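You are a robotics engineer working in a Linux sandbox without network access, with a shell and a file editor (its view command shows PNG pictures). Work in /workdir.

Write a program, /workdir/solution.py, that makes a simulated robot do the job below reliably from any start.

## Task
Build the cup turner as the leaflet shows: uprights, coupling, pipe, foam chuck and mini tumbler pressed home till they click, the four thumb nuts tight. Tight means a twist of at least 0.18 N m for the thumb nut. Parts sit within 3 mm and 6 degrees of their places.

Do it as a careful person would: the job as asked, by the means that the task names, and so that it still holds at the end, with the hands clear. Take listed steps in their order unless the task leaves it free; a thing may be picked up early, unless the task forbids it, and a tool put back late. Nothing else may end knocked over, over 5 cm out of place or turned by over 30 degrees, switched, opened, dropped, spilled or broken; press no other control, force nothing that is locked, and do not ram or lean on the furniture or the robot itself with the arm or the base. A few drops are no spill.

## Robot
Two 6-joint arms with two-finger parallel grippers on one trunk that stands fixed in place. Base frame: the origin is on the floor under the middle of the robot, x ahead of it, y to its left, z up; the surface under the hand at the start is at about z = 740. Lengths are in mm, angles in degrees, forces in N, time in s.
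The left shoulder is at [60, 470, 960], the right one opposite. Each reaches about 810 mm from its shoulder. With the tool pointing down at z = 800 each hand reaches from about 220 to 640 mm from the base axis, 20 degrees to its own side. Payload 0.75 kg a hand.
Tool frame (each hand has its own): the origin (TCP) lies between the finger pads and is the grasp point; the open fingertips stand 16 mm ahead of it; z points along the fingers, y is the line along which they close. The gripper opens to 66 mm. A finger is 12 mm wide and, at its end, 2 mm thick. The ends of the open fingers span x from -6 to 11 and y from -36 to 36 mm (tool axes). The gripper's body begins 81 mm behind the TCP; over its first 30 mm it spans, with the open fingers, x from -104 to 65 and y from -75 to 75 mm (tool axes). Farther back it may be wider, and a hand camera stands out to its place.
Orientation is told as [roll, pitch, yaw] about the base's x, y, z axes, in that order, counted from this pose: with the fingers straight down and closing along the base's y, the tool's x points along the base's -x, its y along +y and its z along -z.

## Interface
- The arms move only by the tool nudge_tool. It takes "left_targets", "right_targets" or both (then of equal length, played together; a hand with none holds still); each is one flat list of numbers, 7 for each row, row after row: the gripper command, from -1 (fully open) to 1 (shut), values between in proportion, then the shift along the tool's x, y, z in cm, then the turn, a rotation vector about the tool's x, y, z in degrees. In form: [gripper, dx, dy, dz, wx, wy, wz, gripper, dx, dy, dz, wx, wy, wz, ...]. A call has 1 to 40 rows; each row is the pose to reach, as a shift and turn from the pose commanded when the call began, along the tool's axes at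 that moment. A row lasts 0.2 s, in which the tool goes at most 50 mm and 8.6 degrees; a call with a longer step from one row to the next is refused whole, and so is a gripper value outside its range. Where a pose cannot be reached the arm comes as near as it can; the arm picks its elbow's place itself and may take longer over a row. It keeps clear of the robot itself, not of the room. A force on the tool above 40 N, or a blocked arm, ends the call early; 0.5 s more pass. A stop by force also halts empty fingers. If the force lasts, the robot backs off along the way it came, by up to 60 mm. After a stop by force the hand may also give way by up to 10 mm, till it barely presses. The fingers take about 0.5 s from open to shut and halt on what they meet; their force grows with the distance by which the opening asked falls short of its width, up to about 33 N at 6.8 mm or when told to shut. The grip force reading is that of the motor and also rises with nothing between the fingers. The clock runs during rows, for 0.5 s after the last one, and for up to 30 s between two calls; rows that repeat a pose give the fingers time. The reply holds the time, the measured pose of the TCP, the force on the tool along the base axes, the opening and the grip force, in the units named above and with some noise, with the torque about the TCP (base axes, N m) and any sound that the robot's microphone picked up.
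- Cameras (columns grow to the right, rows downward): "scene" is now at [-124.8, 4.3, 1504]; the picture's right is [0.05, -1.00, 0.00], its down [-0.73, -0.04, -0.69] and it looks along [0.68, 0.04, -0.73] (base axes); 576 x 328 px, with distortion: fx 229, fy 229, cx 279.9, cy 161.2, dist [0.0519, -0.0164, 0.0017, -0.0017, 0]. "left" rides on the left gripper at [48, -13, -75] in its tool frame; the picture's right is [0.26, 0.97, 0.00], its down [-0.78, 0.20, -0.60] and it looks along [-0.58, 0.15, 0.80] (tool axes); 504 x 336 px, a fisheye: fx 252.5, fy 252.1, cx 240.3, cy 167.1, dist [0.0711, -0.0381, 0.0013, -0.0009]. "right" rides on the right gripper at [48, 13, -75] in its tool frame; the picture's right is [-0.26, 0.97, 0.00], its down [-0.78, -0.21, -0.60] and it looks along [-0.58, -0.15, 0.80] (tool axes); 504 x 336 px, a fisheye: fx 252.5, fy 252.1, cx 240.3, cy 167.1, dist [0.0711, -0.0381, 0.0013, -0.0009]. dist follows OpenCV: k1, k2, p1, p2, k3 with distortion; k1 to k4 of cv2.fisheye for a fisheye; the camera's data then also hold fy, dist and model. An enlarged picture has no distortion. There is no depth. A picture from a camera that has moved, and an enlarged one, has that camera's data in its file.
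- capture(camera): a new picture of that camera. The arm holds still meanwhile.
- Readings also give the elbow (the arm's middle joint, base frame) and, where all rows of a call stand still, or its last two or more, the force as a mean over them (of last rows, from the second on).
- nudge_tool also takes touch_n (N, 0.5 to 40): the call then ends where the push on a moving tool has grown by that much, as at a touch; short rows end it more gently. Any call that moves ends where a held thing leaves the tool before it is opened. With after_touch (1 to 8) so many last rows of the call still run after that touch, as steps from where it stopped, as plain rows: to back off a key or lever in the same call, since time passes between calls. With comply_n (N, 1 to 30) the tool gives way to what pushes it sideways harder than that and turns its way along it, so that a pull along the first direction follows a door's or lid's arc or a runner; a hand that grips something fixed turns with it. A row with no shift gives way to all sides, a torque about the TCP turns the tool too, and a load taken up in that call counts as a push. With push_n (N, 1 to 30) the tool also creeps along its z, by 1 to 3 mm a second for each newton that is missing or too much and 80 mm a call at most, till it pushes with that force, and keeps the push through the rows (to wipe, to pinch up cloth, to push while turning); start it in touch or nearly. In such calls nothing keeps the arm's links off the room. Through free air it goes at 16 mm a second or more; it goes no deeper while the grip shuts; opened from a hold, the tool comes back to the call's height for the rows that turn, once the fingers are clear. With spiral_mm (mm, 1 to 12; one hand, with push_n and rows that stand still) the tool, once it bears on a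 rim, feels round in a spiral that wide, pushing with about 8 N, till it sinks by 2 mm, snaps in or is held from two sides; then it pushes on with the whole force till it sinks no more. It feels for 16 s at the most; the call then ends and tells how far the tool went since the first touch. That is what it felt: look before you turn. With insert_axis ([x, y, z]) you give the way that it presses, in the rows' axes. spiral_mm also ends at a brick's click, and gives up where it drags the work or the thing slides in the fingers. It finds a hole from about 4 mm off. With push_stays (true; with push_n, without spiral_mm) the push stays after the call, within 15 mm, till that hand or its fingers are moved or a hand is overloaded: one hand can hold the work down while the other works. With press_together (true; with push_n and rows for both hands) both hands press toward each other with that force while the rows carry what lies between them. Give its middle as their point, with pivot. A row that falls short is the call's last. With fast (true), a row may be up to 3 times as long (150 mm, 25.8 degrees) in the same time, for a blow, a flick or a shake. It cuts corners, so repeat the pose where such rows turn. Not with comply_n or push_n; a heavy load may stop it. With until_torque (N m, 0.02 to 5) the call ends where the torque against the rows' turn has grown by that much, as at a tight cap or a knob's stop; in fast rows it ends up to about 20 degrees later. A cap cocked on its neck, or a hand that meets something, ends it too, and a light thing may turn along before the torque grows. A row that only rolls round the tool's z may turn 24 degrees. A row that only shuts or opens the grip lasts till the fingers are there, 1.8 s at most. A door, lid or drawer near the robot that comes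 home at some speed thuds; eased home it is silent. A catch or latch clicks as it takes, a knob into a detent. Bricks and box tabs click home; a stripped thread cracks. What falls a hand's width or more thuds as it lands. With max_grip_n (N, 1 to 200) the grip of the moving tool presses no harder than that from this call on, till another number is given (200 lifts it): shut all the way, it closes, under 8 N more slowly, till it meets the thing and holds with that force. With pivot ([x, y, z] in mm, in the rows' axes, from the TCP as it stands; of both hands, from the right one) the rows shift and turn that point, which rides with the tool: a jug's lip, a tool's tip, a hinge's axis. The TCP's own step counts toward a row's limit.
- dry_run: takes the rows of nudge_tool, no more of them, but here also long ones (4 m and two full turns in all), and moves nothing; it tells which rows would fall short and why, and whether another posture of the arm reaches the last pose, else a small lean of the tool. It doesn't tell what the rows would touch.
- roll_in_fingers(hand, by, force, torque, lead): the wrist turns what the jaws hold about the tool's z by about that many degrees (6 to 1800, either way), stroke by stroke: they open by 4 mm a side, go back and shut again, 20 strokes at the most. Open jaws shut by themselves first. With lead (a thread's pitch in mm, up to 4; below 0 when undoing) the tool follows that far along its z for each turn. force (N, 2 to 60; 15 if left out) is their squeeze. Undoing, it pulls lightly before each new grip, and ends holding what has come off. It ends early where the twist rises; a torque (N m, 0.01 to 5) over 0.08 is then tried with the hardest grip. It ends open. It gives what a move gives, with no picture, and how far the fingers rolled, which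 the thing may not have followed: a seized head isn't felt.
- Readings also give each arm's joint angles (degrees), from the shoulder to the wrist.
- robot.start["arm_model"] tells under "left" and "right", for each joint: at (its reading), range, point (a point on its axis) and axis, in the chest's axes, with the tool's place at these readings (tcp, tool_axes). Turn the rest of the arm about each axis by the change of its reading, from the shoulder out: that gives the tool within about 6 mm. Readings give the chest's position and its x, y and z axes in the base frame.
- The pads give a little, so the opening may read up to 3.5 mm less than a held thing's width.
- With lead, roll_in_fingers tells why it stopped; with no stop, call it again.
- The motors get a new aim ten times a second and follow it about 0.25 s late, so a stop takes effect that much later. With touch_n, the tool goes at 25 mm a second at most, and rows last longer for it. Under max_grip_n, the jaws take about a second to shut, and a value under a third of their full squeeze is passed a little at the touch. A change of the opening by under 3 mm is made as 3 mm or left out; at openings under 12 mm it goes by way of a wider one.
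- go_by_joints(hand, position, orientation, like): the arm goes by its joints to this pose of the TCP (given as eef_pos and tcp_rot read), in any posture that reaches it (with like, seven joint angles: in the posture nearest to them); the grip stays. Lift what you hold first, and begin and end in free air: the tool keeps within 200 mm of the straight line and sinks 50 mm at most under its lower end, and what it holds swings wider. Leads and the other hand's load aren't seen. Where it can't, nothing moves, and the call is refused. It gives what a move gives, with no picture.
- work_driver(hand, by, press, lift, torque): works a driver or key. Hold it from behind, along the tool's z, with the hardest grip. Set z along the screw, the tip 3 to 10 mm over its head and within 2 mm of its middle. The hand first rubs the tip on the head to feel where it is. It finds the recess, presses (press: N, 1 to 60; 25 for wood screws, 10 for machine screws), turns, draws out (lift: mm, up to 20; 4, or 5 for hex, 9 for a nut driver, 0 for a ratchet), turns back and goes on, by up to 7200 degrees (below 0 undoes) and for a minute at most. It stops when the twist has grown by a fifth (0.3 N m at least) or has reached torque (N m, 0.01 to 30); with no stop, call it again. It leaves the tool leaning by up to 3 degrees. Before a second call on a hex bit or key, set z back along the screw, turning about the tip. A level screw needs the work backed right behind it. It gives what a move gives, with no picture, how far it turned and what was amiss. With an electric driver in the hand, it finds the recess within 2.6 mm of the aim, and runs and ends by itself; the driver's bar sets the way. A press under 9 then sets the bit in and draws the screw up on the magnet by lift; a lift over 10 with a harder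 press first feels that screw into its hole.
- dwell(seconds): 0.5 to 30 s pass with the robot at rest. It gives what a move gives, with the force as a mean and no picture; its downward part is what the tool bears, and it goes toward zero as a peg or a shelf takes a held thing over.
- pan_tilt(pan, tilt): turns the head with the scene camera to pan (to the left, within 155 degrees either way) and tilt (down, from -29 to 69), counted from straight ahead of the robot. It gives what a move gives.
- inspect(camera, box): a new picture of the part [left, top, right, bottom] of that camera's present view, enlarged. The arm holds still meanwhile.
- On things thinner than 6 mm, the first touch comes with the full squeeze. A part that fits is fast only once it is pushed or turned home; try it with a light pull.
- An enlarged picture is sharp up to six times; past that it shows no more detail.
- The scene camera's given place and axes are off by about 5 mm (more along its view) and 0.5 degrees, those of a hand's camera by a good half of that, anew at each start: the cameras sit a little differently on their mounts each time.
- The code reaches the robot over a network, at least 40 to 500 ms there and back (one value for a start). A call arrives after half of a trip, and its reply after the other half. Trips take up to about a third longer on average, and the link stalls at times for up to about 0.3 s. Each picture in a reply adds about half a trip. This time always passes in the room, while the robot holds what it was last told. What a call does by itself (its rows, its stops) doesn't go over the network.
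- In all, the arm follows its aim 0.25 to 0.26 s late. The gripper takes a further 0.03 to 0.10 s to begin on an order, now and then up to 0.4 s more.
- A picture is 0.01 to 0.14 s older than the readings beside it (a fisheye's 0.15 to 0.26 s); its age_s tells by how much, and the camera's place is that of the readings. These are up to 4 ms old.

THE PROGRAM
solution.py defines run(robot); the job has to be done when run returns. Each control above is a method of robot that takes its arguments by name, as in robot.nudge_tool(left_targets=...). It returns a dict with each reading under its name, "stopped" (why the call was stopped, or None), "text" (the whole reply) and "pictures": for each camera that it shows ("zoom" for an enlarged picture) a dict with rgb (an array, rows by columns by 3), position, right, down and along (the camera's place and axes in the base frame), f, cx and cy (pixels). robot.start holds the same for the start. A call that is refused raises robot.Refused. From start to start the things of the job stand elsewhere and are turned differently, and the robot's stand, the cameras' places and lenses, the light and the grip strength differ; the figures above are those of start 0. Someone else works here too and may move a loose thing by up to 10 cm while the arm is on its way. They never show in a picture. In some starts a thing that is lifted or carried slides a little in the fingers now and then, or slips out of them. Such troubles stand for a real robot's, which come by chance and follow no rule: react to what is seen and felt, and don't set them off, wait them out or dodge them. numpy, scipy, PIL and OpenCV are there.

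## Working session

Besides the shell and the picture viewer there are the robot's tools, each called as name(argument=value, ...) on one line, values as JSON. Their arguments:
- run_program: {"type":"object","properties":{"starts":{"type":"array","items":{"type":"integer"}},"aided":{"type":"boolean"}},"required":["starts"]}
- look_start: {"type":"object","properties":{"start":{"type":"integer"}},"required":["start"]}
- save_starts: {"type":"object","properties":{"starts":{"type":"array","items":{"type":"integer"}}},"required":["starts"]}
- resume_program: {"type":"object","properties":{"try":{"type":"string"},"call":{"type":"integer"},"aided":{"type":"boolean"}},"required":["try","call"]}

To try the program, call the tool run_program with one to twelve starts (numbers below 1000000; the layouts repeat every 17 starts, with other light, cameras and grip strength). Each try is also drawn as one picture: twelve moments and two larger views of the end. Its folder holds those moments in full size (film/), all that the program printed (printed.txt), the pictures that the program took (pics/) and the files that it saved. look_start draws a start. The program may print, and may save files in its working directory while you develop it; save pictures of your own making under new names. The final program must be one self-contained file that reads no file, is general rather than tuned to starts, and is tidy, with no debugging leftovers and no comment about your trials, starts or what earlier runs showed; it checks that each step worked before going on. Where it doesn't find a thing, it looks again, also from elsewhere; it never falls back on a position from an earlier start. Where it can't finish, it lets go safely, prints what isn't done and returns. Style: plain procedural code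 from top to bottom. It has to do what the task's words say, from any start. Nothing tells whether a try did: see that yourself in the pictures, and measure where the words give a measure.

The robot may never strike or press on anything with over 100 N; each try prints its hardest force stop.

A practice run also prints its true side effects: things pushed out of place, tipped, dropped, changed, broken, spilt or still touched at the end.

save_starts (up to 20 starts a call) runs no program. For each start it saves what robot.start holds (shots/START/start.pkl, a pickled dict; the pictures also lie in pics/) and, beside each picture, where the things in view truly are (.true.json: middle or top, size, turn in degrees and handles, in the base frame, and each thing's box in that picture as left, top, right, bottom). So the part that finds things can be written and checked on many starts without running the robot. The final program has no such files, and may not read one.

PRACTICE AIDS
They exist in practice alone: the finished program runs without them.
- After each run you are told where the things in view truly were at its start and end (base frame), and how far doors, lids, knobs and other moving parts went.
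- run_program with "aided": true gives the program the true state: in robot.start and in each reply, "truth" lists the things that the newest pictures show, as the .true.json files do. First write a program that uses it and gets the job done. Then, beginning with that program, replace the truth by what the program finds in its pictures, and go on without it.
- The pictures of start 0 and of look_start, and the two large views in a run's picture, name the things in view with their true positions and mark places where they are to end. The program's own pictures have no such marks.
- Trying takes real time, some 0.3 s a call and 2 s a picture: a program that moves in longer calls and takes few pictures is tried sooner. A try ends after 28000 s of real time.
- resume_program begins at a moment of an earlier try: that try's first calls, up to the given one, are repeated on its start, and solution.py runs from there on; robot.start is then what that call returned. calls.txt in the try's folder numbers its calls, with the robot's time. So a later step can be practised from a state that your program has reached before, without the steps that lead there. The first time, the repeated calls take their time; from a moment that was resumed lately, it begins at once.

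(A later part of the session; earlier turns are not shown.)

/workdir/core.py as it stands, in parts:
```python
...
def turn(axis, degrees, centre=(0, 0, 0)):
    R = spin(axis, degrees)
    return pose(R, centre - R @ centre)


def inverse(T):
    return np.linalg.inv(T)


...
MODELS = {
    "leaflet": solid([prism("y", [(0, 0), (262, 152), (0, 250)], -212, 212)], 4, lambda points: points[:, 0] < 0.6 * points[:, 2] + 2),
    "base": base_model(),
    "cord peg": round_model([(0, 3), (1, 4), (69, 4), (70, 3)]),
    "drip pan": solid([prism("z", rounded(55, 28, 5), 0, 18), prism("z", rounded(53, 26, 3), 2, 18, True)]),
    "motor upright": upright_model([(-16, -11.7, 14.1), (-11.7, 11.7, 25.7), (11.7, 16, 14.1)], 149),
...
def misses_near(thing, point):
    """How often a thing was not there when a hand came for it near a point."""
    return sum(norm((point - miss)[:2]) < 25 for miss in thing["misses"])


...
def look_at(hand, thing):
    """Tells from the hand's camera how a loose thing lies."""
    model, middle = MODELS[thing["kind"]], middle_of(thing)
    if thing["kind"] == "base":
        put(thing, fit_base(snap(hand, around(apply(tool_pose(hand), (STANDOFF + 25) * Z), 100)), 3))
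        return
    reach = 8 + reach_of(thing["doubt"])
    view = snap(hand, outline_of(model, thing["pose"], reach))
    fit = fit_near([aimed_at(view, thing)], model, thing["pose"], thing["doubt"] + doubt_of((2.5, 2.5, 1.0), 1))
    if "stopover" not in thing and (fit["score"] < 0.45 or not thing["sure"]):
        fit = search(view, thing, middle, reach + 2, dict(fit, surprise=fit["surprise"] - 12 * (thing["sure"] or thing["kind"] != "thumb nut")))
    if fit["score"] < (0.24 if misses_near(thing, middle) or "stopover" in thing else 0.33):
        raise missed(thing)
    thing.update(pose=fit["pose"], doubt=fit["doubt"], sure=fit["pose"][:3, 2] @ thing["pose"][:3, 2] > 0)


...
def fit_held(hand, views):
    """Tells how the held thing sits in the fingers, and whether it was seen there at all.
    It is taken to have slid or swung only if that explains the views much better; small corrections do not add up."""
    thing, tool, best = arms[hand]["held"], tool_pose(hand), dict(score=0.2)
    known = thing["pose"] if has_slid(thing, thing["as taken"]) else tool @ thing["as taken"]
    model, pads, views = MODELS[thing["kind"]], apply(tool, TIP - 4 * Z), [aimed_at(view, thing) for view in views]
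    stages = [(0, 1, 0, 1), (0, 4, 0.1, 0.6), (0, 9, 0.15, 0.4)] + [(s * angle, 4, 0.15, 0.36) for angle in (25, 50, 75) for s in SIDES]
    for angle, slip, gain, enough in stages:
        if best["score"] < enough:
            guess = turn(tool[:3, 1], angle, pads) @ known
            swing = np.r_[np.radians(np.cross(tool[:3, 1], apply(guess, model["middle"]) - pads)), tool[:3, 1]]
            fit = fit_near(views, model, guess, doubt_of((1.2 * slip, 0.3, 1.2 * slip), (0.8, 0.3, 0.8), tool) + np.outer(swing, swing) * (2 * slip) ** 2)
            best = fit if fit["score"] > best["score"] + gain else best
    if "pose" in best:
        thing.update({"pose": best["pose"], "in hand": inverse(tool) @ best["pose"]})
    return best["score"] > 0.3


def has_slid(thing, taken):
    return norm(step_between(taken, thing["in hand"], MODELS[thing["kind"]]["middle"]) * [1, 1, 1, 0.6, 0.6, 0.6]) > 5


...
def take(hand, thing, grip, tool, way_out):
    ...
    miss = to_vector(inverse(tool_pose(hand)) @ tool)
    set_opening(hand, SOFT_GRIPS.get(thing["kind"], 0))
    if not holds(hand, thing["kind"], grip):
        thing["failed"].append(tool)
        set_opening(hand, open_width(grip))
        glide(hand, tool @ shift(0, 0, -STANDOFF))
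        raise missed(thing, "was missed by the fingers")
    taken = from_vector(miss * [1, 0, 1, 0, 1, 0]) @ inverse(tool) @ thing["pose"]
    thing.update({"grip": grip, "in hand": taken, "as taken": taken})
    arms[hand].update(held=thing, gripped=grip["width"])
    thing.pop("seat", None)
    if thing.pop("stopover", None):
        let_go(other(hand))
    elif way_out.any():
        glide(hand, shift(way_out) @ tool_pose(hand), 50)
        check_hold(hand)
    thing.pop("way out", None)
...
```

View /tmp/m.jpg

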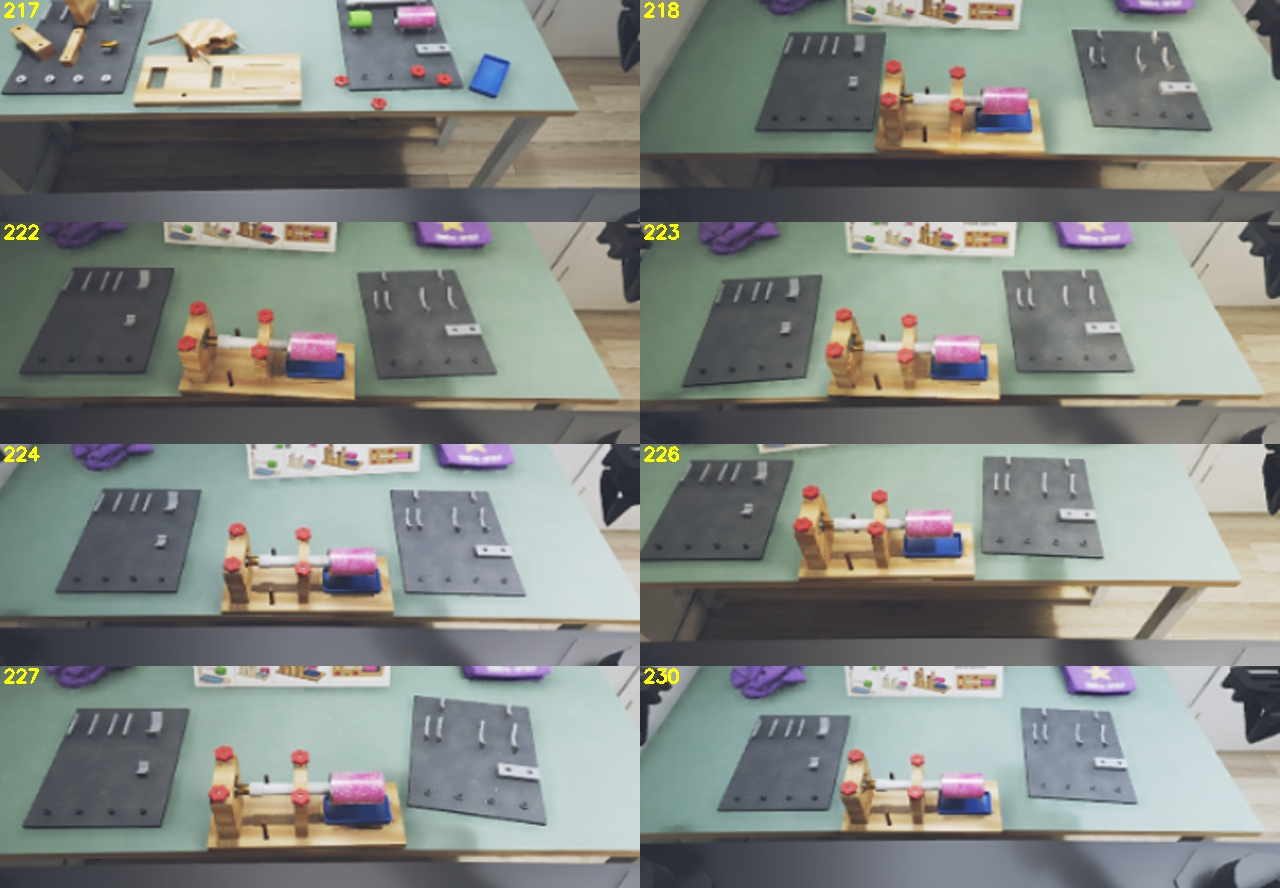

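```bash
cd /workdir; python tools/mont.py /tmp/m.jpg 3 0.9 $(for n in 117 194 134 142 146 151; do echo runs/051_start218/ov/$n.jpg; done); grep -n "^COLOURS" -A14 src/*.py | cut -c1-190; sed -n '/^def likeness/,/^def silh/p' src/g_look.py; sed -n '/^def shade_around/,/^def like/p' src/g_look.py; sed -n '/^def snap/,/^def /p' src/g_look.py
```

```text
src/g_look.py:7:COLOURS = {
src/g_look.py-8-    "leaflet": ((*PLAIN, 0.3), (0.06, 0.06, 0.15)), "base": ((0.2, -0.15, 0.12), (0.1, 0.13, 0.3)),
src/g_look.py-9-    "left tray": ((0.09, 0.11, -0.56), (0.06, 0.09, 0.28)), "right tray": ((0.1, 0.1, -0.42), (0.06, 0.08, 0.28)),
src/g_look.py-10-    "motor upright": WOOD, "pipe upright": WOOD, "motor clamp": WOOD, "pipe clamp": WOOD,
src/g_look.py-11-    "cord peg": ((0.33, 0.03, -0.75), (0.14, 0.09, 0.35)), "drip pan": ((-0.26, 0.55, -0.4), (0.17, 0.2, 0.5)),
src/g_look.py-12-    "motor": ((0.07, 0, -0.45), (0.07, 0.07, 0.42)), "washer": ((*PLAIN, 0.1), (0.05, 0.05, 0.3)),
src/g_look.py-13-    "thumb nut": ((0.85, 0.08, -0.4), (0.33, 0.16, 0.5)), "coupling": ((0.33, -0.35, -0.55), (0.13, 0.22, 0.4)),
src/g_look.py-14-    "pipe": ((*PLAIN, 0.2), (0.05, 0.05, 0.25)), "foam chuck": ((-0.22, -0.68, -0.3), (0.17, 0.25, 0.5)),
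src/g_look.py-15-    "tumbler": ((0.5, 0.31, -0.1), (0.26, 0.16, 0.45)), "table": ((0, 0, -0.1), (0.05, 0.06, 0.4)),
src/g_look.py-16-}
src/g_look.py-17-
src/g_look.py-18-
src/g_look.py-19-NO_FIT = dict(score=0.0, surprise=0.0)
src/g_look.py-20-
src/g_look.py-21-
def likeness(view, kind):
    """How much each pixel has the colour of a kind of thing. Each time that one was not found, more colours will do."""
    middle, spread = COLOURS[kind] * np.array([[1], [1 + 0.3 * min(world["unfound"].count(kind), 3)]])
    return np.exp(-0.5 * norm((shades(view["rgb"]) - world["table shade"][view["name"]] - middle) / spread) ** 3 / 1.7).astype(np.float32)


def snap(camera, points):
    """A view of the part of a camera's picture that holds the points."""
    lens = world["lenses"][camera]
    eye = world["scene"] if camera == "scene" else tool_pose(camera) @ arms[camera]["mount"]
    local = apply(inverse(eye), points)
    angle = np.radians(np.minimum(angle_between(local, Z), 60))[:, None]
    pixels = unit(local[:, :2]) * lens["f"] * (np.tan(angle) if camera == "scene" else angle * (1 + 0.05 * angle ** 2))
    size = np.array(lens["rgb"].shape[1::-1])
    low, high = (np.clip(corner + [lens["cx"], lens["cy"]], 0, size) for corner in (pixels.min(0), pixels.max(0)))
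    shape = size / size[1] if camera == "scene" else np.ones(2)
    half = shape * np.clip(((high - low) / shape).max() / 2 + 3, size[1] / 11, size[1] / 2)
    centre = np.clip((low + high) / 2, half, size - half)
    reply = listen(world["robot"].inspect(camera=camera, box=[int(v) for v in np.r_[centre - half, centre + half]]))
    return dict(prepare(reply["pictures"]["zoom"], eye), name=camera)


def around(point, radius):
    return point + radius * np.r_[np.eye(3), -np.eye(3)]


def outline_of(model, T, slack):
    return np.vstack([around(point, slack) for point in apply(T, model["corners"])])


def aimed_at(view, *targets):
    """The view with what may stand between the camera and its targets: the grippers and the other things, tubes as if solid."""
    covers = []
    for hand in HANDS:
        if hand == view["name"] or in_view(view, PALM, tool_pose(hand)) or in_view(view, FINGERS[0], tool_pose(hand)):
            covers += [(fingers(arms[hand]["opening"]), tool_pose(hand), 0.8)] + [(PALM, tool_pose(hand), 3)] * (hand != view["name"])
    for thing in world["things"]:
        if thing["pose"] is not None and not any(thing is target for target in targets) and in_view(view, MODELS[thing["kind"]], thing["pose"]):
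            model = MODELS[thing["kind"]]
            covers.append((dict(model, pieces=model["pieces"][:1]) if thing["kind"] in ("pipe", "tumbler") else model, thing["pose"], -0.9))
    return dict(view, covers=covers)


def in_view(view, model, T):
    pixels = project(view, apply(T, model["corners"]))
    return np.all(pixels.max(0) > 0) and np.all(pixels.min(0) < view["size"])


def shade_around(view, thing):
    """The table's shades in a ring round a thing."""
    ring = apply(thing["pose"], np.c_[arc((0, 0), 1, 0, 357, 120) * (MODELS[thing["kind"]]["high"][:2] * 1.2 + 30), np.zeros(120)])
    for model, place, _ in aimed_at(view)["covers"]:
        ring = ring[~hidden_by(model, place, ring, view["camera"][:3, 3], 2)]
    pixels = project(view, ring)
    column, row = pixels[in_picture(view, pixels)].astype(int).T
    return shades(view["rgb"][row, column])


def silhouette(view, model, T):
def shade_around(view, thing):
    """The table's shades in a ring round a thing."""
    ring = apply(thing["pose"], np.c_[arc((0, 0), 1, 0, 357, 120) * (MODELS[thing["kind"]]["high"][:2] * 1.2 + 30), np.zeros(120)])
    for model, place, _ in aimed_at(view)["covers"]:
        ring = ring[~hidden_by(model, place, ring, view["camera"][:3, 3], 2)]
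    pixels = project(view, ring)
    column, row = pixels[in_picture(view, pixels)].astype(int).T
    return shades(view["rgb"][row, column])


def silhouette(view, model, T):
    mask, points = np.zeros(view["size"][::-1], np.uint8), apply(T, model["hull"])
    pixels = np.clip(project(view, points), -3000, 3000)[apply(inverse(view["camera"]), points)[:, 2] > 20]
    return cv2.fillConvexPoly(mask, cv2.convexHull(np.round(pixels).astype(np.int32)), 1) if len(pixels) else mask


def reach_of(doubt):
    """How far off a thing may be."""
    return 2.5 * np.sqrt(np.linalg.eigvalsh(doubt[:3, :3])[-1])


def fit_near(views, model, T, doubt):
    """The best fit of a model that is within its doubt of pose T."""
    reach, middle, starts = reach_of(doubt), apply(T, model["middle"]), [T]
    for view in views:
        steps = np.random.default_rng(0).multivariate_normal(np.zeros(6), doubt, 12)
        sight = middle - view["camera"][:3, 3]
        steps[:, :3] = np.outer(steps[:, :3] @ unit(sight), unit(sight))
        change = (np.radians(norm(steps[:, 3:])) + norm(steps[:, :3]) / norm(sight)).mean() * model["radius"] * view["f"] / norm(sight)
        tries = [T, *moved(T, middle, np.stack([steps, -steps])[:, :int(change / 1.5)].reshape(-1, 6))] if change > 3 else [T]
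        hits = [hit for guess in tries for hit in best_shifts(view, model, guess, reach, blur=2.5)]
        starts += [start for _, start in sorted(hits, key=lambda hit: -hit[0])[:4 // len(views)]]
    best = max((refine(views, model, T, doubt, start) for start in starts), key=merit)
    return max(best, refine(views, model, T, doubt, best["pose"], (6, 5, 4, 3, 2, 1.3, 1, 1)), key=merit)


def merit(fit):
    return fit["score"] - 0.004 * fit["surprise"] + 0.4 * fit.get("overlap", 0)


def mounted():
    return [thing for thing in world["things"] if "on base" in thing]


def model_of(thing):
    """A thing's model; that of the base takes in all that is on it, and so does that of a tray till the survey is over."""
    if thing["kind"] != "base":
        return (STOCKED if thing["kind"] in TRAYS and not world["surveyed"] else MODELS)[thing["kind"]]
    return dict(group([(MODELS["base"], np.eye(4))] + [(MODELS[part["kind"]], part["on base"]) for part in mounted()]), coloured=MODELS["base"])


def put(thing, T):
    """Notes where a thing is, or with None that this is not known."""
    thing["pose"] = T
    for part in mounted() if thing["kind"] == "base" else []:
        part["pose"] = None if T is None else T @ part["on base"]


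def rest_orientations(kind, step, rests):
    """The ways a kind of thing can lie, at headings some degrees apart."""
    found = []
    for up in rests:
        turns = SYMMETRY.get(kind, 1) if up[:2] == (0, 0) else 1
        headings = FACING[kind] + np.arange(-35, 36, step) if kind in FACING else np.arange(0, 360 / turns, step) if turns < ROUND else [0]
        found += [turn(Z, a) @ aligning(np.array(up, float), Z) for a in headings]
    return found


def let_down(kind, T, way):
    """Pose T, slid along a way till the thing lies on top of the build, or on the base, a tray or the table."""
    model = MODELS[kind]
    supports = [thing for thing in standing_things() if kind not in ("base", "leaflet", *TRAYS)]
    foot = np.r_[apply(T, model["middle"])[:2], apply(T, model["hull"])[:, 2].min()]
    offsets = np.outer(world["table"] + np.arange(150, -0.1, -0.5) - foot[2], way / way[2])
    build = [thing for thing in supports if "on base" in thing]
    met = offsets[gaps(foot + offsets, 0, build, 2, False) < 0]
    if len(met) and gaps(apply(T, SKINS[kind]) + met[0] + 1.5 * Z, 0, build, 2, False).min() > 0:
        return shift(met[0]) @ T
    grounds = [thing for thing in supports if thing["kind"] in ("base", *TRAYS)]
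    touching = gaps(apply(T, SKINS[kind]) + offsets[-61:, None], 0, grounds, 2, False).min(1) < 0.1
    return shift(offsets[touching.argmax() - 61 if touching.any() else -1]) @ T


def with_colour(fit, view, model, tint):
    """A fit, also judged by how well its outline parts the tinted pixels from the rest."""
    inside = silhouette(view, model.get("coloured", model), fit["pose"])
    rim = cv2.dilate(inside, np.ones((2 * int(0.1 * np.sqrt(inside.sum())) + 3,) * 2)) - inside
    within, without = ((tint * mask).sum() / (mask.sum() + 1) for mask in (inside, rim))
    return dict(fit, score=fit["score"] * min(1, 0.5 + 1.5 * within), overlap=within - without)


def search(view, thing, spot, reach, *fits):
    """The best fit of a thing lying in any way near a spot, or of the fits given. The best is also tried end for end.
    An upturned pan shows only edges that an upright one has too, so it has to fit much better."""
    kind, model, view, tint = thing["kind"], model_of(thing), aimed_at(view, thing), unexplained(view, thing)
    per_mm = view["f"] / apply(inverse(view["camera"]), spot)[2]
    tinted = dict(view, edges=view["edges"] * np.maximum(cv2.dilate(tint, np.ones((7, 7))), 0.4 * (kind in FACING))[..., None], blurred={}, covers=())
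    step, blur = np.clip(600 / model["radius"], 5, 15), max(2, round(0.035 * model["radius"] * per_mm))
    hits, fits = [], [with_colour(fit, view, model, tint) for fit in fits]
    for R in rest_orientations(kind, step, RESTS[kind] + LEANS.get(kind, [])):
        T = let_down(kind, shift(spot) @ R @ shift(-MODELS[kind]["middle"]), unit(spot - view["camera"][:3, 3]))
        hits += best_shifts(tinted, model, T, reach, 1, blur)
    tilt = np.clip(400 / model["radius"] - 2, 0.3, 12)
    starts = [T for _, T in sorted(hits, key=lambda hit: -hit[0])[:12]]
    for _ in range(2):
        for T in starts:
            T = let_down(kind, T, unit(apply(T, MODELS[kind]["middle"]) - view["camera"][:3, 3]))
            fit = refine([view], model, T, doubt_of((8, 8, 3), (tilt, tilt, step)), None, (7, 5, 4, 3, 2, 1.5, 1, 1))
            fit["surprise"] += 65 * (kind == "drip pan" and T[2, 2] < -0.5)
            fits.append(with_colour(fit, view, model, tint))
        starts = [turn(Z, 180, apply(fit["pose"], MODELS[kind]["middle"])) @ fit["pose"] for fit in sorted(fits, key=merit)[-1:]]
    return max(fits, key=merit, default=NO_FIT)


def unexplained(view, thing):
    """Which pixels have a thing's colour and belong to nothing else of a like colour."""
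    tint = likeness(view, thing["kind"])
    for s in SIDES if view["name"] in HANDS else ():
        finger = dict(hull=finger_section(s, 0) + finger_section(s, 72))
        tint *= 1 - silhouette(view, finger, tool_pose(view["name"]) @ shift(0, s * arms[view["name"]]["opening"] / 2, 0))
    for known in standing_things(thing):
        (ours, our_spread), (theirs, their_spread) = COLOURS[thing["kind"]], COLOURS[known["kind"]]
        alike = norm(np.subtract(ours, theirs) / np.add(our_spread, their_spread)) < 1.5
        if known["kind"] not in TRAYS and (alike or "on base" not in known):
            mask = cv2.dilate(silhouette(view, MODELS[known["kind"]], known["pose"]), np.ones((3, 3)))
            tint[mask > 0] *= 0.5 if known["kind"] == "base" and thing["kind"] not in TRAYS else 0
    return tint


def table_views():
    """Views of the whole table. Their novelty is high near edges that were not there at the end of the survey."""
    views = [snap("scene", np.array([(x, y + s * 270, world["table"]) for x in (world["front"] + 20, world["front"] + 560) for s in SIDES]))
             for y in (440, 0, -440)]
    for view, earlier in zip(views, world["surveyed"]):
        fresh = (norm(view["edges"]) > 0.6) & (cv2.dilate(norm(earlier["edges"]), np.ones((5, 5))) < 0.3)
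        view["novelty"] = 0.12 + np.minimum(15 * cv2.GaussianBlur(fresh.astype(np.float32), (0, 0), 4), 1)
    return views


def colour_spots(views, thing):
    """Places on the table where a thing's colour gathers, the likeliest first."""
    model, cell = MODELS[thing["kind"]], 3.0
    grid = np.stack(np.meshgrid(np.arange(0, 620 if thing["kind"] == "leaflet" else 520, cell) + world["front"], np.arange(-1300, 0, cell) + world["wall"],
                                [world["table"] + (model["middle"][2] if len(RESTS[thing["kind"]]) == 1 else 15)], indexing="ij"), -1)[:, :, 0]
    tint = np.zeros(grid.shape[:2], np.float32)
    for view in views:
        pixels = project(view, grid)
        tint = np.maximum(tint, sample(unexplained(view, thing) * view.get("novelty", 1), pixels) * in_picture(view, pixels))
    width = 0.4 * model["radius"] / cell
    tint = cv2.GaussianBlur(tint, (0, 0), width) - 0.7 * cv2.GaussianBlur(tint, (0, 0), 3 * width)
    peaks = (tint >= cv2.dilate(tint, np.ones((2 * int(width) + 7,) * 2))) & (tint > 0.25 * tint.max())
    return grid[peaks][np.argsort(-tint[peaks])]


def misses_near(thing, point):
    """How often a thing was not there when a hand came for it near a point."""
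    return sum(norm((point - miss)[:2]) < 25 for miss in thing["misses"])


def best_find(thing, views, first=()):
    """The best fit of a thing at some first spots, and at those that have its colour in some views.
    A doubtful fit far from its spot may be cut off by the picture's rim, so it gets a picture of its own."""
    radius, best = MODELS[thing["kind"]]["radius"], NO_FIT
    for spot in [*first, *colour_spots(views, thing)[:6]]:
        for _ in range(2):
            fit = search(snap(views[0]["name"], around(spot, radius + 30)), thing, spot, 0.4 * radius + 15)
            if not fit["score"]:
                break
            aimed, spot = spot, apply(fit["pose"], MODELS[thing["kind"]]["middle"])
            sight = np.r_[unit(spot - views[0]["camera"][:3, 3]), 0, 0, 0]
            fit["doubt"] = fit["doubt"] + 12 ** 2 * np.outer(sight, sight)
            fit["surprise"] += 40 * (misses_near(thing, spot) // 2) * (thing["kind"] in GRIPS and thing["kind"] != "base")
            best = max(best, fit, key=merit)
            if merit(best) > 0.7:
                return best
            if norm(spot - aimed) < 45:
                break
    return best


def hand_views(point):
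    """Views from the free hands: of a point, and then of the rest of the table."""
    for place in [point, *([world["front"] + 170, y, world["table"]] for y in (130, -130, 400, -400))]:
        hand = HANDS[int(place[1] < 0)]
        if arms[hand]["held"]:
            continue
        with contextlib.suppress(Setback):
            T, q = viewpoints(hand, place, 330, 50)
            travel(hand, T[np.argmin(angle_between((T @ arms[hand]["mount"])[:, :3, 2], -Z) + np.abs(q - joints(hand)).max(1) / 10)], 40)
            yield snap(hand, around(place, 300))
            park(hand)


def find(thing, views, also=(), convincing=lambda fit: fit["score"] >= 0.3):
    """Looks over the whole table for a thing; as long as it is in doubt, also in further views."""
    last = thing["pose"]
    put(thing, None)
    best = best_find(thing, views, [] if last is None else [apply(let_down(thing["kind"], last, -Z), MODELS[thing["kind"]]["middle"])])
    for view in also if merit(best) < 0.5 else ():
        best = max(best, best_find(thing, [view]), key=merit)
        if merit(best) > 0.55:
            break
    if not convincing(best):
        put(thing, last)
        world["unfound"].append(thing["kind"])
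        raise Lost(f"the {thing['kind']} was not found", thing)
    put(thing, best["pose"])
    thing.update(doubt=best["doubt"] + doubt_of((3, 3, 2), 1), sure=False, lost=False)
def snap(camera, points):
    """A view of the part of a camera's picture that holds the points."""
    lens = world["lenses"][camera]
    eye = world["scene"] if camera == "scene" else tool_pose(camera) @ arms[camera]["mount"]
    local = apply(inverse(eye), points)
    angle = np.radians(np.minimum(angle_between(local, Z), 60))[:, None]
    pixels = unit(local[:, :2]) * lens["f"] * (np.tan(angle) if camera == "scene" else angle * (1 + 0.05 * angle ** 2))
    size = np.array(lens["rgb"].shape[1::-1])
    low, high = (np.clip(corner + [lens["cx"], lens["cy"]], 0, size) for corner in (pixels.min(0), pixels.max(0)))
    shape = size / size[1] if camera == "scene" else np.ones(2)
    half = shape * np.clip(((high - low) / shape).max() / 2 + 3, size[1] / 11, size[1] / 2)
    centre = np.clip((low + high) / 2, half, size - half)
    reply = listen(world["robot"].inspect(camera=camera, box=[int(v) for v in np.r_[centre - half, centre + half]]))
    return dict(prepare(reply["pictures"]["zoom"], eye), name=camera)


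def around(point, radius):
```

View /tmp/m.jpg

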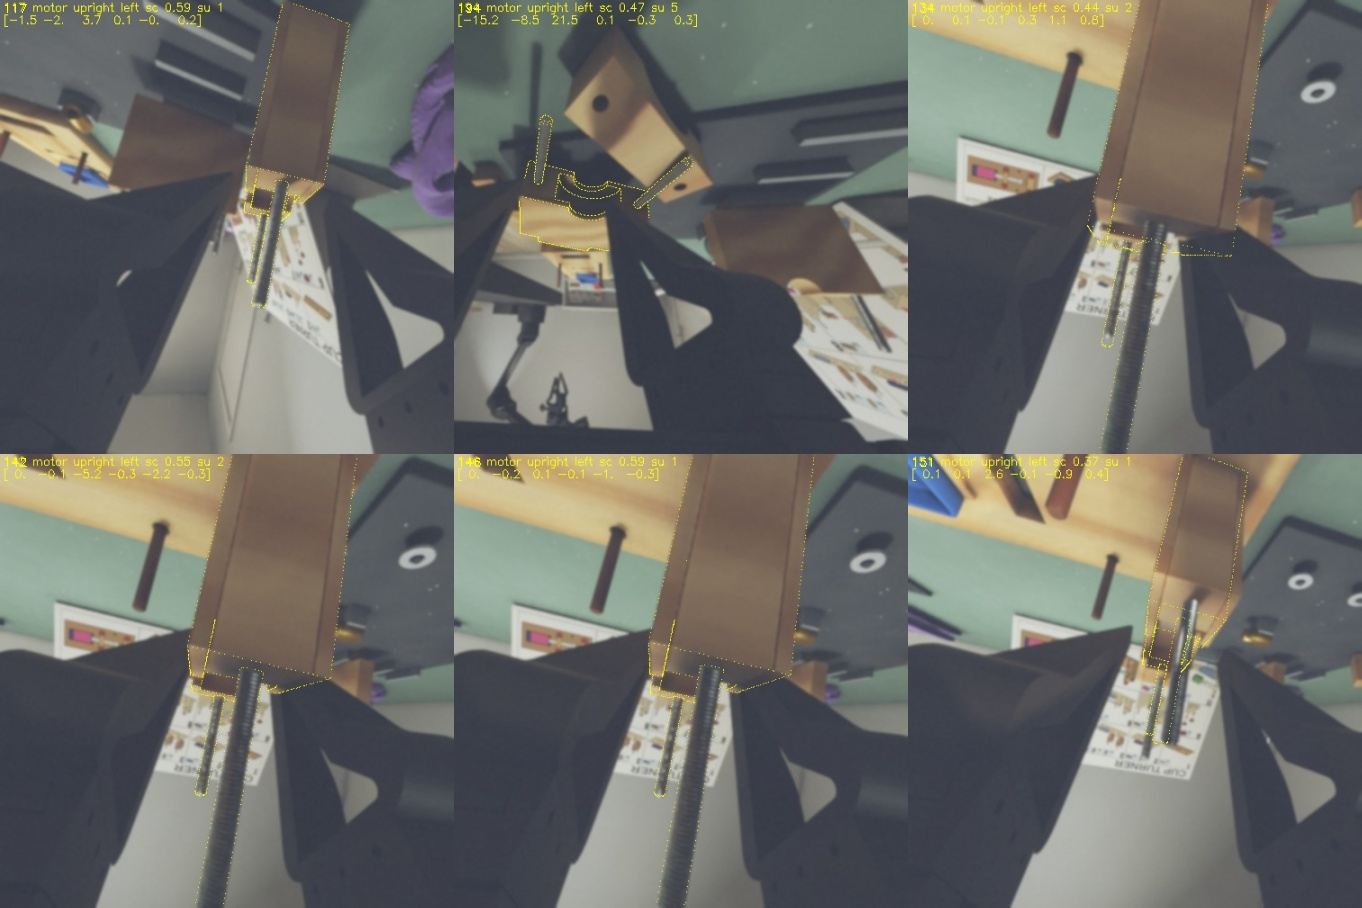

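```bash
cd /workdir; python - <<'E'
import sys; sys.path.insert(0,'/tmp'); from ed import *
sub('src/j_handle.py','''    known = thing["pose"] if has_slid(thing, thing["as taken"]) else tool @ thing["as taken"]
''','')
sub('src/j_handle.py','guess = turn(tool[:3, 1], angle, pads) @ known','guess = turn(tool[:3, 1], angle, pads) @ tool @ thing["anchor"]')
sub('src/j_handle.py','best = fit if fit["score"] > best["score"] + gain else best','best = dict(fit, slid=slip > 1) if fit["score"] > best["score"] + gain else best')
sub('src/j_handle.py','''        thing.update({"pose": best["pose"], "in hand": inverse(tool) @ best["pose"]})
''','''        thing.update({"pose": best["pose"], "in hand": inverse(tool) @ best["pose"]})
        thing["anchor"] = thing["in hand" if best["slid"] else "anchor"]
''')
sub('src/j_handle.py','"as taken": taken','"anchor": taken')
sub('src/j_handle.py','''    if "stopover" not in thing and (fit["score"] < 0.45 or not thing["sure"]):
''','''    plain = fit["score"] > 0.45 and model["radius"] > 50
    if "stopover" not in thing and (fit["score"] < 0.45 or not thing["sure"]):
''')
sub('src/j_handle.py','''    if fit["score"] < (0.24 if misses_near(thing, middle) or "stopover" in thing else 0.33):''','''    if fit["score"] < (0.22 if plain else 0.24 if misses_near(thing, middle) or "stopover" in thing else 0.33):''')
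E
./build.sh; sed -n '/^def look_at(/,/^def has_slid/p' core.py; python -c "
import core
print({k:round(m['radius']) for k,m in core.MODELS.items()})"
sed -n '/=== SEAT 3/,/=== SEAT 4/p' runs/051_start226/log.txt | cut -c1-170 | grep -v "settle"
```

```text
def look_at(hand, thing):
    """Tells from the hand's camera how a loose thing lies."""
    model, middle = MODELS[thing["kind"]], middle_of(thing)
    if thing["kind"] == "base":
        put(thing, fit_base(snap(hand, around(apply(tool_pose(hand), (STANDOFF + 25) * Z), 100)), 3))
        return
    reach = 8 + reach_of(thing["doubt"])
    view = snap(hand, outline_of(model, thing["pose"], reach))
    fit = fit_near([aimed_at(view, thing)], model, thing["pose"], thing["doubt"] + doubt_of((2.5, 2.5, 1.0), 1))
    plain = fit["score"] > 0.45 and model["radius"] > 50
    if "stopover" not in thing and (fit["score"] < 0.45 or not thing["sure"]):
        fit = search(view, thing, middle, reach + 2, dict(fit, surprise=fit["surprise"] - 12 * (thing["sure"] or thing["kind"] != "thumb nut")))
    if fit["score"] < (0.22 if plain else 0.24 if misses_near(thing, middle) or "stopover" in thing else 0.33):
        raise missed(thing)
    thing.update(pose=fit["pose"], doubt=fit["doubt"], sure=fit["pose"][:3, 2] @ thing["pose"][:3, 2] > 0)


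def held_outline(hand):
    """Points that bound the held thing, with room for a swing about the pads."""
    thing = arms[hand]["held"]
    return outline_of(MODELS[thing["kind"]], thing["pose"], 6 + 0.3 * norm(middle_of(thing) - apply(tool_pose(hand), TIP)))


def fit_held(hand, views):
    """Tells how the held thing sits in the fingers, and whether it was seen there at all.
    It is taken to have slid or swung only if that explains the views much better; small corrections do not add up."""
    thing, tool, best = arms[hand]["held"], tool_pose(hand), dict(score=0.2)
    model, pads, views = MODELS[thing["kind"]], apply(tool, TIP - 4 * Z), [aimed_at(view, thing) for view in views]
    stages = [(0, 1, 0, 1), (0, 4, 0.1, 0.6), (0, 9, 0.15, 0.4)] + [(s * angle, 4, 0.15, 0.36) for angle in (25, 50, 75) for s in SIDES]
    for angle, slip, gain, enough in stages:
        if best["score"] < enough:
            guess = turn(tool[:3, 1], angle, pads) @ tool @ thing["anchor"]
            swing = np.r_[np.radians(np.cross(tool[:3, 1], apply(guess, model["middle"]) - pads)), tool[:3, 1]]
            fit = fit_near(views, model, guess, doubt_of((1.2 * slip, 0.3, 1.2 * slip), (0.8, 0.3, 0.8), tool) + np.outer(swing, swing) * (2 * slip) ** 2)
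            best = dict(fit, slid=slip > 1) if fit["score"] > best["score"] + gain else best
    if "pose" in best:
        thing.update({"pose": best["pose"], "in hand": inverse(tool) @ best["pose"]})
        thing["anchor"] = thing["in hand" if best["slid"] else "anchor"]
    return best["score"] > 0.3


def has_slid(thing, taken):
{'leaflet': 279, 'base': 173, 'cord peg': 35, 'drip pan': 62, 'motor upright': 91, 'pipe upright': 85, 'motor': 41, 'motor clamp': 55, 'pipe clamp': 52, 'washer': 12, 'thumb nut': 22, 'coupling': 20, 'pipe': 94, 'foam chuck': 38, 'tumbler': 56, 'left tray': 189, 'right tray': 189}
[157 368s] === SEAT 3 motor upright
[157 368s] station [408.6 114.3 740.2] base [408.6 114.3 740.2] -90
[157 368s] PLAN motor upright left w 32 firm here tcp [638.7 537.8 835.2] z [0.0, -0.0, -1.0] x [-1.0, 0.01, -0.0] 0.2s
[160 378s]   #113 motor upright left sc 0.70 su 0 [-1.7 -0.   0.2  0.1 -0.2  0.1] 0.4s
[165 388s]   shut tcp [637.3 537.5 836.3] F [2.6 0.5 0.1] M [0.07, 0.03, 0.02] w 31.2 g 32.6
[166 390s] PLAN motor upright left w 32 firm seat tcp [411.3 239.3 833.8] z [0.0, 0.0, -1.0] x [-1.0, -0.01, -0.0] 0.2s
[168 395s]   #114 base+ left sc 0.69 su 2 [-1.6 -1.9  0.2  0.3 -0.2 -0. ] 0.4s
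[169 395s]   #115 base+ scene sc 0.69 su 0 [ 0.1  0.7 -0.  -0.   0.1  0.3] 0.6s
[169 395s]   #117 motor upright left+scene sc 0.42 su 3 [ 1.9 -0.1 -0.4 -0.1 -0.2  0. ] 0.9s
[169 395s]   #119 motor upright left+scene sc 0.42 su 0 [ 1.9 -0.1 -0.1 -0.3 -0.  -0. ] 1.1s
[169 395s]   held seen True [  4.5  -0.1   1.2  -0.1  -0.2 180. ]
[173 404s]   #120 base+ left sc 0.65 su 0 [ 0.  -0.7 -0.4  0.1 -0.1  0.1] 0.4s
[174 404s]   #121 base+ scene sc 0.68 su 1 [0.1 1.3 0.  0.  0.1 0.3] 0.5s
[174 404s]   #123 motor upright left+scene sc 0.42 su 1 [-0.2 -0.1 -0.7 -0.3  0.1 -0. ] 1.0s
[174 404s]   #125 motor upright left+scene sc 0.43 su 0 [ 0.6 -0.1 -1.8 -0.   0.1 -0. ] 1.1s
[174 404s]   held seen True [  4.7  -0.1   1.9   0.   -0.6 180. ]
[175 410s]   push n2 f0 miss [-1.  -1.   0.  -0.   0.1 -0. ] tcp [406.9 236.  848.5] F [-5.1  3.8  2.9]
[176 411s]   push n2 f0 miss [ 1.2 -0.6  4.7 -0.2 -0.2  0.2] tcp [408.8 236.6 848.2] F [-1.1  1.3 15.8]
[177 415s]   push n13 f4 miss [ 0.2  0.1 -0.1 -0.   0.2 -0.1] tcp [408.3 237.  847.1] F [ 3.5 -2.8 -2.4]
[178 416s]   push n1 f4 miss [ 1.3  0.2  1.9 -0.  -0.2 -0. ] tcp [408.9 237.1 846.5] F [0.2 2.1 9.2]
[179 420s]   push n13 f8 miss [ 1.8  0.2 -0.4 -0.2 -0.3  0.3] tcp [409.2 237.3 845.1] F [ 6.3 -4.7  1.7]
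[180 421s]   push n1 f8 miss [ 1.9  0.3  2.2 -0.3 -0.3  0.2] tcp [409.4 237.5 844.8] F [ 0.1  2.9 13.3]
[181 423s]   push n2 f12 miss [ 2.6  0.7  1.6 -0.3 -0.3  0.2] tcp [410.1 237.9 843.9] F [ 0.9  2.9 13.3]
[182 424s]   push n2 f12 miss [ 5.9  0.6  3.6 -0.5 -0.8  0. ] tcp [412.7 238.1 842.5] F [ 5.1  0.1 16.3]
[183 426s]   push n2 f16 miss [ 6.1  0.7  2.3 -0.5 -0.8  0.1] tcp [412.9 238.2 842.3] F [ 7.5  0.  17.6]
[184 427s]   push n2 f20 miss [ 6.2  0.7  2.4 -0.5 -0.9  0.2] tcp [412.9 238.1 842.2] F [ 9.8 -1.1 19.2]
[185 429s]   push n2 f24 miss [ 6.3  0.7  2.3 -0.5 -0.9  0.2] tcp [413.  238.1 842. ] F [ 7.8  0.1 20.1]
[186 430s]   push n2 f28 miss [ 6.5  0.9  2.4 -0.5 -0.9  0.2] tcp [413.2 238.3 841.9] F [ 9.8 -1.3 21.4]
[187 432s]   work_in left 7.9 tcp [413.2 238.3 842.2] F [ 2.3 -0.6  1.9] M [0.14, 0.22, 0.0] w 31.2 g 33.5
[188 434s]   back_out tcp [407.6 236.5 854.9] F [ 2.7 -2.3 -1.8] M [0.09, 0.08, -0.03] w 31.2 g 33.0
[188 434s] PRINT Setback: the motor upright did not go in.
[190 436s] PLAN motor upright left w 32 firm seat tcp [404.5 236.6 834.7] z [0.0, -0.01, -1.0] x [1.0, 0.01, 0.0] 0.2s
[192 443s]   #126 base+ left sc 0.63 su 1 [-0.4  1.2 -0.  -0.2  0.2  0. ] 0.6s
[193 443s]   #127 base+ scene sc 0.68 su 0 [ 0.3  0.3 -0.  -0.   0.1  0.3] 0.5s
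[193 443s]   #129 motor upright left+scene sc 0.28 su 4 [ 0.3 -0.1 -1.  -0.3 -3.4  0.4] 0.8s
[193 443s]   #131 motor upright left+scene sc 0.49 su 5 [  3.1  -0.3   3.4  -0.3 -12.   -0.2] 0.9s
[193 443s]   held seen True [   5.3    0.1   -1.8  -18.8    0.1 -178.8]
[196 451s]   #132 base+ left sc 0.71 su 1 [ 0.2  0.3  0.1 -0.1  0.3  0.2] 0.5s
[197 451s]   #133 base+ scene sc 0.67 su 0 [ 0.4 -0.   0.   0.   0.2  0.1] 0.5s
[197 451s]   #135 motor upright left+scene sc 0.51 su 1 [-1.1  0.1 -0.2  0.2 -0.8  0.1] 0.6s
[197 451s]   #137 motor upright left+scene sc 0.51 su 0 [-1.2  0.1 -0.3  0.2 -0.8  0.1] 0.6s
[197 451s]   held seen True [   4.1    0.    -1.4  -20.1    0.3 -178.8]
[198 456s]   push n2 f0 miss [ 1.1  0.4 -0.5 -0.   0.2  0.1] tcp [405.9 238.9 844.9] F [-5.9  1.8 -1.2]
[199 458s]   push n2 f0 miss [ 0.  -0.1 -0.7  0.2  0.1 -0.4] tcp [404.7 238.2 839.2] F [0.9 0.  0.8]
[200 459s]   push n2 f0 miss [ 0.4  0.2 -0.6  0.   0.1  0.1] tcp [405.1 238.5 833.6] F [1.3 0.3 1.1]
[201 461s]   push n2 f0 miss [ 1.4 -0.3  4.2 -0.2 -0.1 -0.1] tcp [405.7 238.3 832.8] F [ 2.7  0.8 16.5]
[202 462s]   push n1 f4 miss [ 1.3 -0.3  2.5 -0.2 -0.1 -0. ] tcp [405.6 238.3 832.8] F [ 0.7  1.3 16.6]
[203 463s]   >> nudge_tool None ['heard: snap']
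[203 463s]   push n1 f8 miss [ 0.4  0.3  1.6  0.1 -0.1  0.1] tcp [404.8 238.5 831.9] F [ 0.6  0.3 15.5]
[204 465s]   work_in left 0.1 tcp [404.8 238.5 832.1] F [-3.3  3.  -1.9] M [-0.06, -0.14, 0.04] w 31.2 g 32.9
[206 468s] SAVED 4 real 730 cpu 105 {'real_nudge_tool': 437, 'n_nudge_tool': 140, 'real_pan_tilt': 2, 'n_pan_tilt': 1, 'real_capture': 1, 'n_capture': 1, 'real_inspect': 
[206 468s] === SEAT 4 pipe upright
```

```bash
cd /workdir; awk -F'[][ ]' '$2>=570 && $2<=680' runs/051_start224/log.txt | grep -E "PRINT|PLAN|station|SEAT|search|set_aside" | cut -c1-170; echo; awk -F'[][ ]' '$2>=846 && $2<=880' runs/051_start226/log.txt | grep -E "PRINT|PLAN|station|SEAT|foam" | cut -c1-170;  echo; awk -F'[][ ]' '$2>=825 && $2<=860' runs/051_start218/log.txt | grep -E "PRINT|PLAN|station|SEAT|held seen" | cut -c1-170; for s in 218 230 226 222 223 224 227; do echo $s $(grep -E "roll" runs/051_start$s/log.txt | sed -E 's/.*twist (\S+).*/\1/' | awk '$1<-0.3' | tr '\n' ' '); done
```

```text
[576 1066s] === SEAT 16 thumb nut
[576 1066s] station [311.2  15.7 739.7] base [311.2  15.7 739.7] -89
[576 1066s] PLAN thumb nut right w 27 firm here tcp [ 344.9 -373.5  767.5] z [-0.01, 0.01, -1.0] x [-0.6, -0.8, -0.0] 0.6s
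[579 1074s]   #246 search thumb nut right sc 0.09 su 0 ov -0.09 [ 370.8 -348.5  761.2] up [0.87, 0.0, 0.5] 7.1s
[579 1074s] PRINT Setback: the thumb nut is not where it was.
[588 1087s]   #249 search thumb nut scene sc 0.18 su 2 ov -0.12 [ 368.4 -354.6  762.6] up [0.7, 0.24, 0.67] 4.1s
[589 1087s]   #250 search thumb nut scene sc 0.69 su 2 ov 0.70 [ 379.2 -329.4  757.3] up [-0.01, -0.02, 1.0] 3.1s
[589 1087s] station [311.2  15.7 739.7] base [311.2  15.7 739.7] -89
[589 1087s] PRINT Setback: no grip on the thumb nut leads to its place.
[591 1104s] station [312.  -26.  739.7] base [311.2  15.7 739.7] -89
[602 1125s] station [314.9 -22.4 739.7] base [314.9 -22.4 739.7] -89
[602 1125s] PLAN thumb nut right w 27 firm here tcp [ 379.3 -329.4  768.3] z [-0.02, 0.0, -1.0] x [-0.94, 0.34, 0.02] 0.7s
[605 1136s]   #254 search thumb nut right sc 0.69 su 2 ov 0.62 [ 380.9 -328.6  756. ] up [0.0, -0.0, 1.0] 8.5s
[610 1153s] PLAN thumb nut right w 27 firm seat tcp [354.3 -14.2 891.3] z [0.0, 0.0, -1.0] x [-0.86, -0.51, -0.0] 0.8s
[666 1270s] === SEAT 17 thumb nut
[666 1270s] station [315.4 -24.  739.7] base [315.4 -24.  739.7] -89
[666 1270s] PRINT Setback: no grip on the thumb nut leads to its place.
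[669 1291s] station [312.   -2.  739.7] base [315.4 -24.  739.7] -89

[848 1881s] === SEAT 18 foam chuck
[848 1881s] station [405.  102.1 740.2] base [405.  102.1 740.2] -90
[848 1881s] PLAN foam chuck right w 44 firm here tcp [ 589.7 -132.7  784.6] z [0.04, 0.49, -0.87] x [-0.08, -0.87, -0.49] 0.7s
[851 1893s]   #320 foam chuck right sc 0.35 su 10 [ 0.5  1.5  3.4 -0.2  0.1  1. ] 0.3s
[851 1893s]   #321 search foam chuck right sc 0.32 su -2 ov 0.26 [ 590.3 -129.4  778.7] up [-1.0, -0.0, 0.01] 1.3s
[851 1893s] PRINT Setback: the foam chuck is not where it was.
[860 1902s]   #324 search foam chuck scene sc 0.72 su 1 ov 0.72 [ 576.8 -126.5  790.3] up [1.0, -0.0, -0.01] 0.8s
[860 1902s] station [405.  102.1 740.2] base [405.  102.1 740.2] -90
[860 1902s] PLAN foam chuck right w 44 firm here tcp [ 574.4 -125.8  799.4] z [0.27, 0.25, -0.93] x [0.01, -0.97, -0.26] 0.6s
[862 1913s]   #325 foam chuck right sc 0.67 su 2 [ 12.   -3.7 -10.5  -0.7   1.8  -0.7] 0.5s
[862 1913s]   #326 search foam chuck right sc 0.67 su -10 ov 0.84 [ 588.9 -130.2  779.8] up [1.0, 0.03, 0.01] 1.4s
[862 1913s] PLAN foam chuck right w 44 firm here tcp [ 586.7 -129.4  789. ] z [0.24, 0.24, -0.94] x [-0.01, -0.97, -0.24] 0.7s
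[864 1918s]   #327 foam chuck right sc 0.66 su 1 [ 0.  -0.3  0.8  0.3  1.3  0.1] 0.4s
[875 1936s] PLAN foam chuck right w 44 firm seat tcp [405.3  11.6 851.3] z [-0.0, 0.25, -0.97] x [0.0, -0.97, -0.25] 0.7s

[825 1806s] === SEAT 15 washer
[825 1806s] station [357.6 -33.4 738.7] base [357.6 -33.4 738.7] -92
[825 1806s] PLAN washer left w 16.4 firm here tcp [377.8 179.3 770.5] z [-0.18, -0.18, -0.97] x [-0.69, -0.68, 0.26] 0.6s
[833 1825s] PLAN washer left w 16.4 firm seat tcp [322.8 -19.3 878.5] z [-0.19, -0.17, -0.97] x [-0.71, -0.65, 0.26] 0.8s
[835 1829s]   held seen True [ 10.3  -3.9   1.1 -34.9  -0.2 130.4]
[837 1833s]   held seen True [ 11.5  -4.1  -2.7 -30.    2.  131.6]
[837 1833s] PRINT Setback: the washer has slid in the fingers.
[839 1837s] PLAN washer left w 16.4 firm seat tcp [312.2 -23.8 875. ] z [0.19, -0.01, -0.98] x [0.98, -0.04, 0.19] 1.0s
[841 1846s]   held seen True [ 11.3  -4.4  -3.  -28.8   2.6 131.9]
[844 1851s]   held seen True [ 11.2  -4.4  -2.9 -27.9   2.8 132.1]
[854 1866s] === SEAT 16 thumb nut
[854 1866s] station [358.4 -33.5 738.7] base [358.4 -33.5 738.7] -93
[854 1866s] PLAN thumb nut right w 27 firm here tcp [ 363.9 -449.4  767.2] z [0.14, 0.07, -0.99] x [-0.96, -0.24, -0.16] 0.6s
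218 -0.32 -0.37 -0.35 -0.33 -0.32 -0.36
230 -0.34 -0.35 -0.31 -0.34 -0.36
226 -0.31 -0.34 -0.34 -0.32 -0.33 -0.43 -0.34
222 -0.32 -0.34 -0.33 -0.35 -0.34
223 -0.37 -0.35 -0.33 -0.37
224 -0.32 -0.37 -0.34 -0.32 -0.35 -0.35
227 -0.33 -0.33 -0.31 -0.37 -0.37
```

```bash
cd /workdir; grep -n "foam" runs/051_start226/log.txt | head -8 | cut -c1-170; grep -h "^     foam" runs/05[01]*/log.txt runs/049*/log.txt; python /tmp/crop.py 051_start226 $(grep "foam" runs/051_start226/log.txt | grep -o "#[0-9]*" | tr -d '#' | head -2) 320 321 325; sed -n '/^def survey_parts/,$p' src/h_survey.py
```

```text
53:[40 106s]   #52 foam chuck scene sc 0.64 su 2 [ 1.7 -0.5  0.1 -0.4  0.  -1. ] 0.2s
83:     foam chuck [ 590. -131.  775.] up [-1.  0.  0.] 
813:[848 1881s] === SEAT 18 foam chuck
815:[848 1881s] PLAN foam chuck right w 44 firm here tcp [ 589.7 -132.7  784.6] z [0.04, 0.49, -0.87] x [-0.08, -0.87, -0.49] 0.7s
816:[851 1893s]   #320 foam chuck right sc 0.35 su 10 [ 0.5  1.5  3.4 -0.2  0.1  1. ] 0.3s
817:[851 1893s]   #321 search foam chuck right sc 0.32 su -2 ov 0.26 [ 590.3 -129.4  778.7] up [-1.0, -0.0, 0.01] 1.3s
818:[851 1893s] PRINT Setback: the foam chuck is not where it was.
821:[860 1902s]   #324 search foam chuck scene sc 0.72 su 1 ov 0.72 [ 576.8 -126.5  790.3] up [1.0, -0.0, -0.01] 0.8s
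     foam chuck [ 638. -134.  775.] up [-1.  0. -0.] 
     foam chuck [ 547. -353.  774.] up [-1.  0.  0.] 
     foam chuck [ 472. -181.  775.] up [-1.  0. -0.] 
     foam chuck [ 482. -181.  776.] up [-1. -0. -0.] 
     foam chuck [ 489. -243.  775.] up [-1. -0.  0.] 
     foam chuck [ 590. -131.  775.] up [-1.  0.  0.] 
     foam chuck [ 516. -247.  775.] up [-1. -0. -0.] 
     foam chuck [ 518. -232.  776.] up [-1. -0. -0.] 
     foam chuck [ 579. -285.  775.] up [-1. -0.  0.] 
     foam chuck [ 522. -232.  775.] up [-1. -0. -0.] 
     foam chuck [ 640. -133.  774.] up [-1.  0. -0.] 
     foam chuck [ 548. -352.  774.] up [-1.  0.  0.] 
def survey_parts():
    """Checks each part's place on its tray, and looks over the table for those that are not there."""
    for tray, stock in TRAYS.items():
        parts = [new_thing(kind, the(tray)["pose"] @ place) for kind, place in stock]
        view = snap("scene", np.vstack([apply(part["pose"], MODELS[part["kind"]]["corners"]) for part in parts + [the(tray)]]))
        for part in parts:
            model = MODELS[part["kind"]]
            fit = fit_near([aimed_at(view, part)], model, part["pose"], doubt_of((2, 2, 0.5), (0.5, 0.5, 2)))
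            tint = likeness(view, part["kind"])[silhouette(view, model, fit["pose"]) > 0].mean()
            part.update(pose=fit["pose"], doubt=fit["doubt"] + doubt_of((2, 2, 0.3), (0.5, 0.5, 1)), sure=part["kind"] != "thumb nut",
                        lost=fit["score"] + 0.3 * min(tint, 0.5) < (0.23 if part["kind"] == "coupling" else 0.42))
    find_lost()
    world["surveyed"] = table_views()


def check_tray(tray):
    """Looks whether a tray has moved; what lies on it has moved along."""
    model, before = MODELS[tray["kind"]], tray["pose"]
    view = aimed_at(snap("scene", outline_of(model, before, 20)), tray)
    fit = fit_near([view], model, before, doubt_of((6, 6, 0.3), (0.1, 0.1, 2)))
    if fit["score"] < 0.3:
        fit = search(view, tray, middle_of(tray), 110, fit)
    after = min(level(fit["pose"]) @ symmetries(tray["kind"]), key=lambda T: abs(wrapped(heading(T) - heading(before))))
    if fit["score"] > 0.3 and norm(step_between(before, after, np.zeros(3)) * [1, 1, 0, 0, 0, 2]) > 4:
        for thing in standing_things(*mounted()):
            if np.all(np.abs(apply(inverse(before), middle_of(thing))[:2]) < model["high"][:2]):
                thing["pose"] = after @ inverse(before) @ thing["pose"]


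def find_lost():
    """Looks for the things that are lost, the largest first. Those that aren't found stay lost."""
    lost = sorted((thing for thing in world["things"] if thing["lost"]), key=lambda thing: -MODELS[thing["kind"]]["radius"])
    views = table_views() if lost else []
    for thing in lost:
        before = middle_of(thing)
        with contextlib.suppress(Lost):
            find(thing, views, hand_views(before))
        if norm((middle_of(thing) - before)[:2]) > 10:
            thing.pop("way out", None)
        for hand in HANDS:
            park(hand)
```

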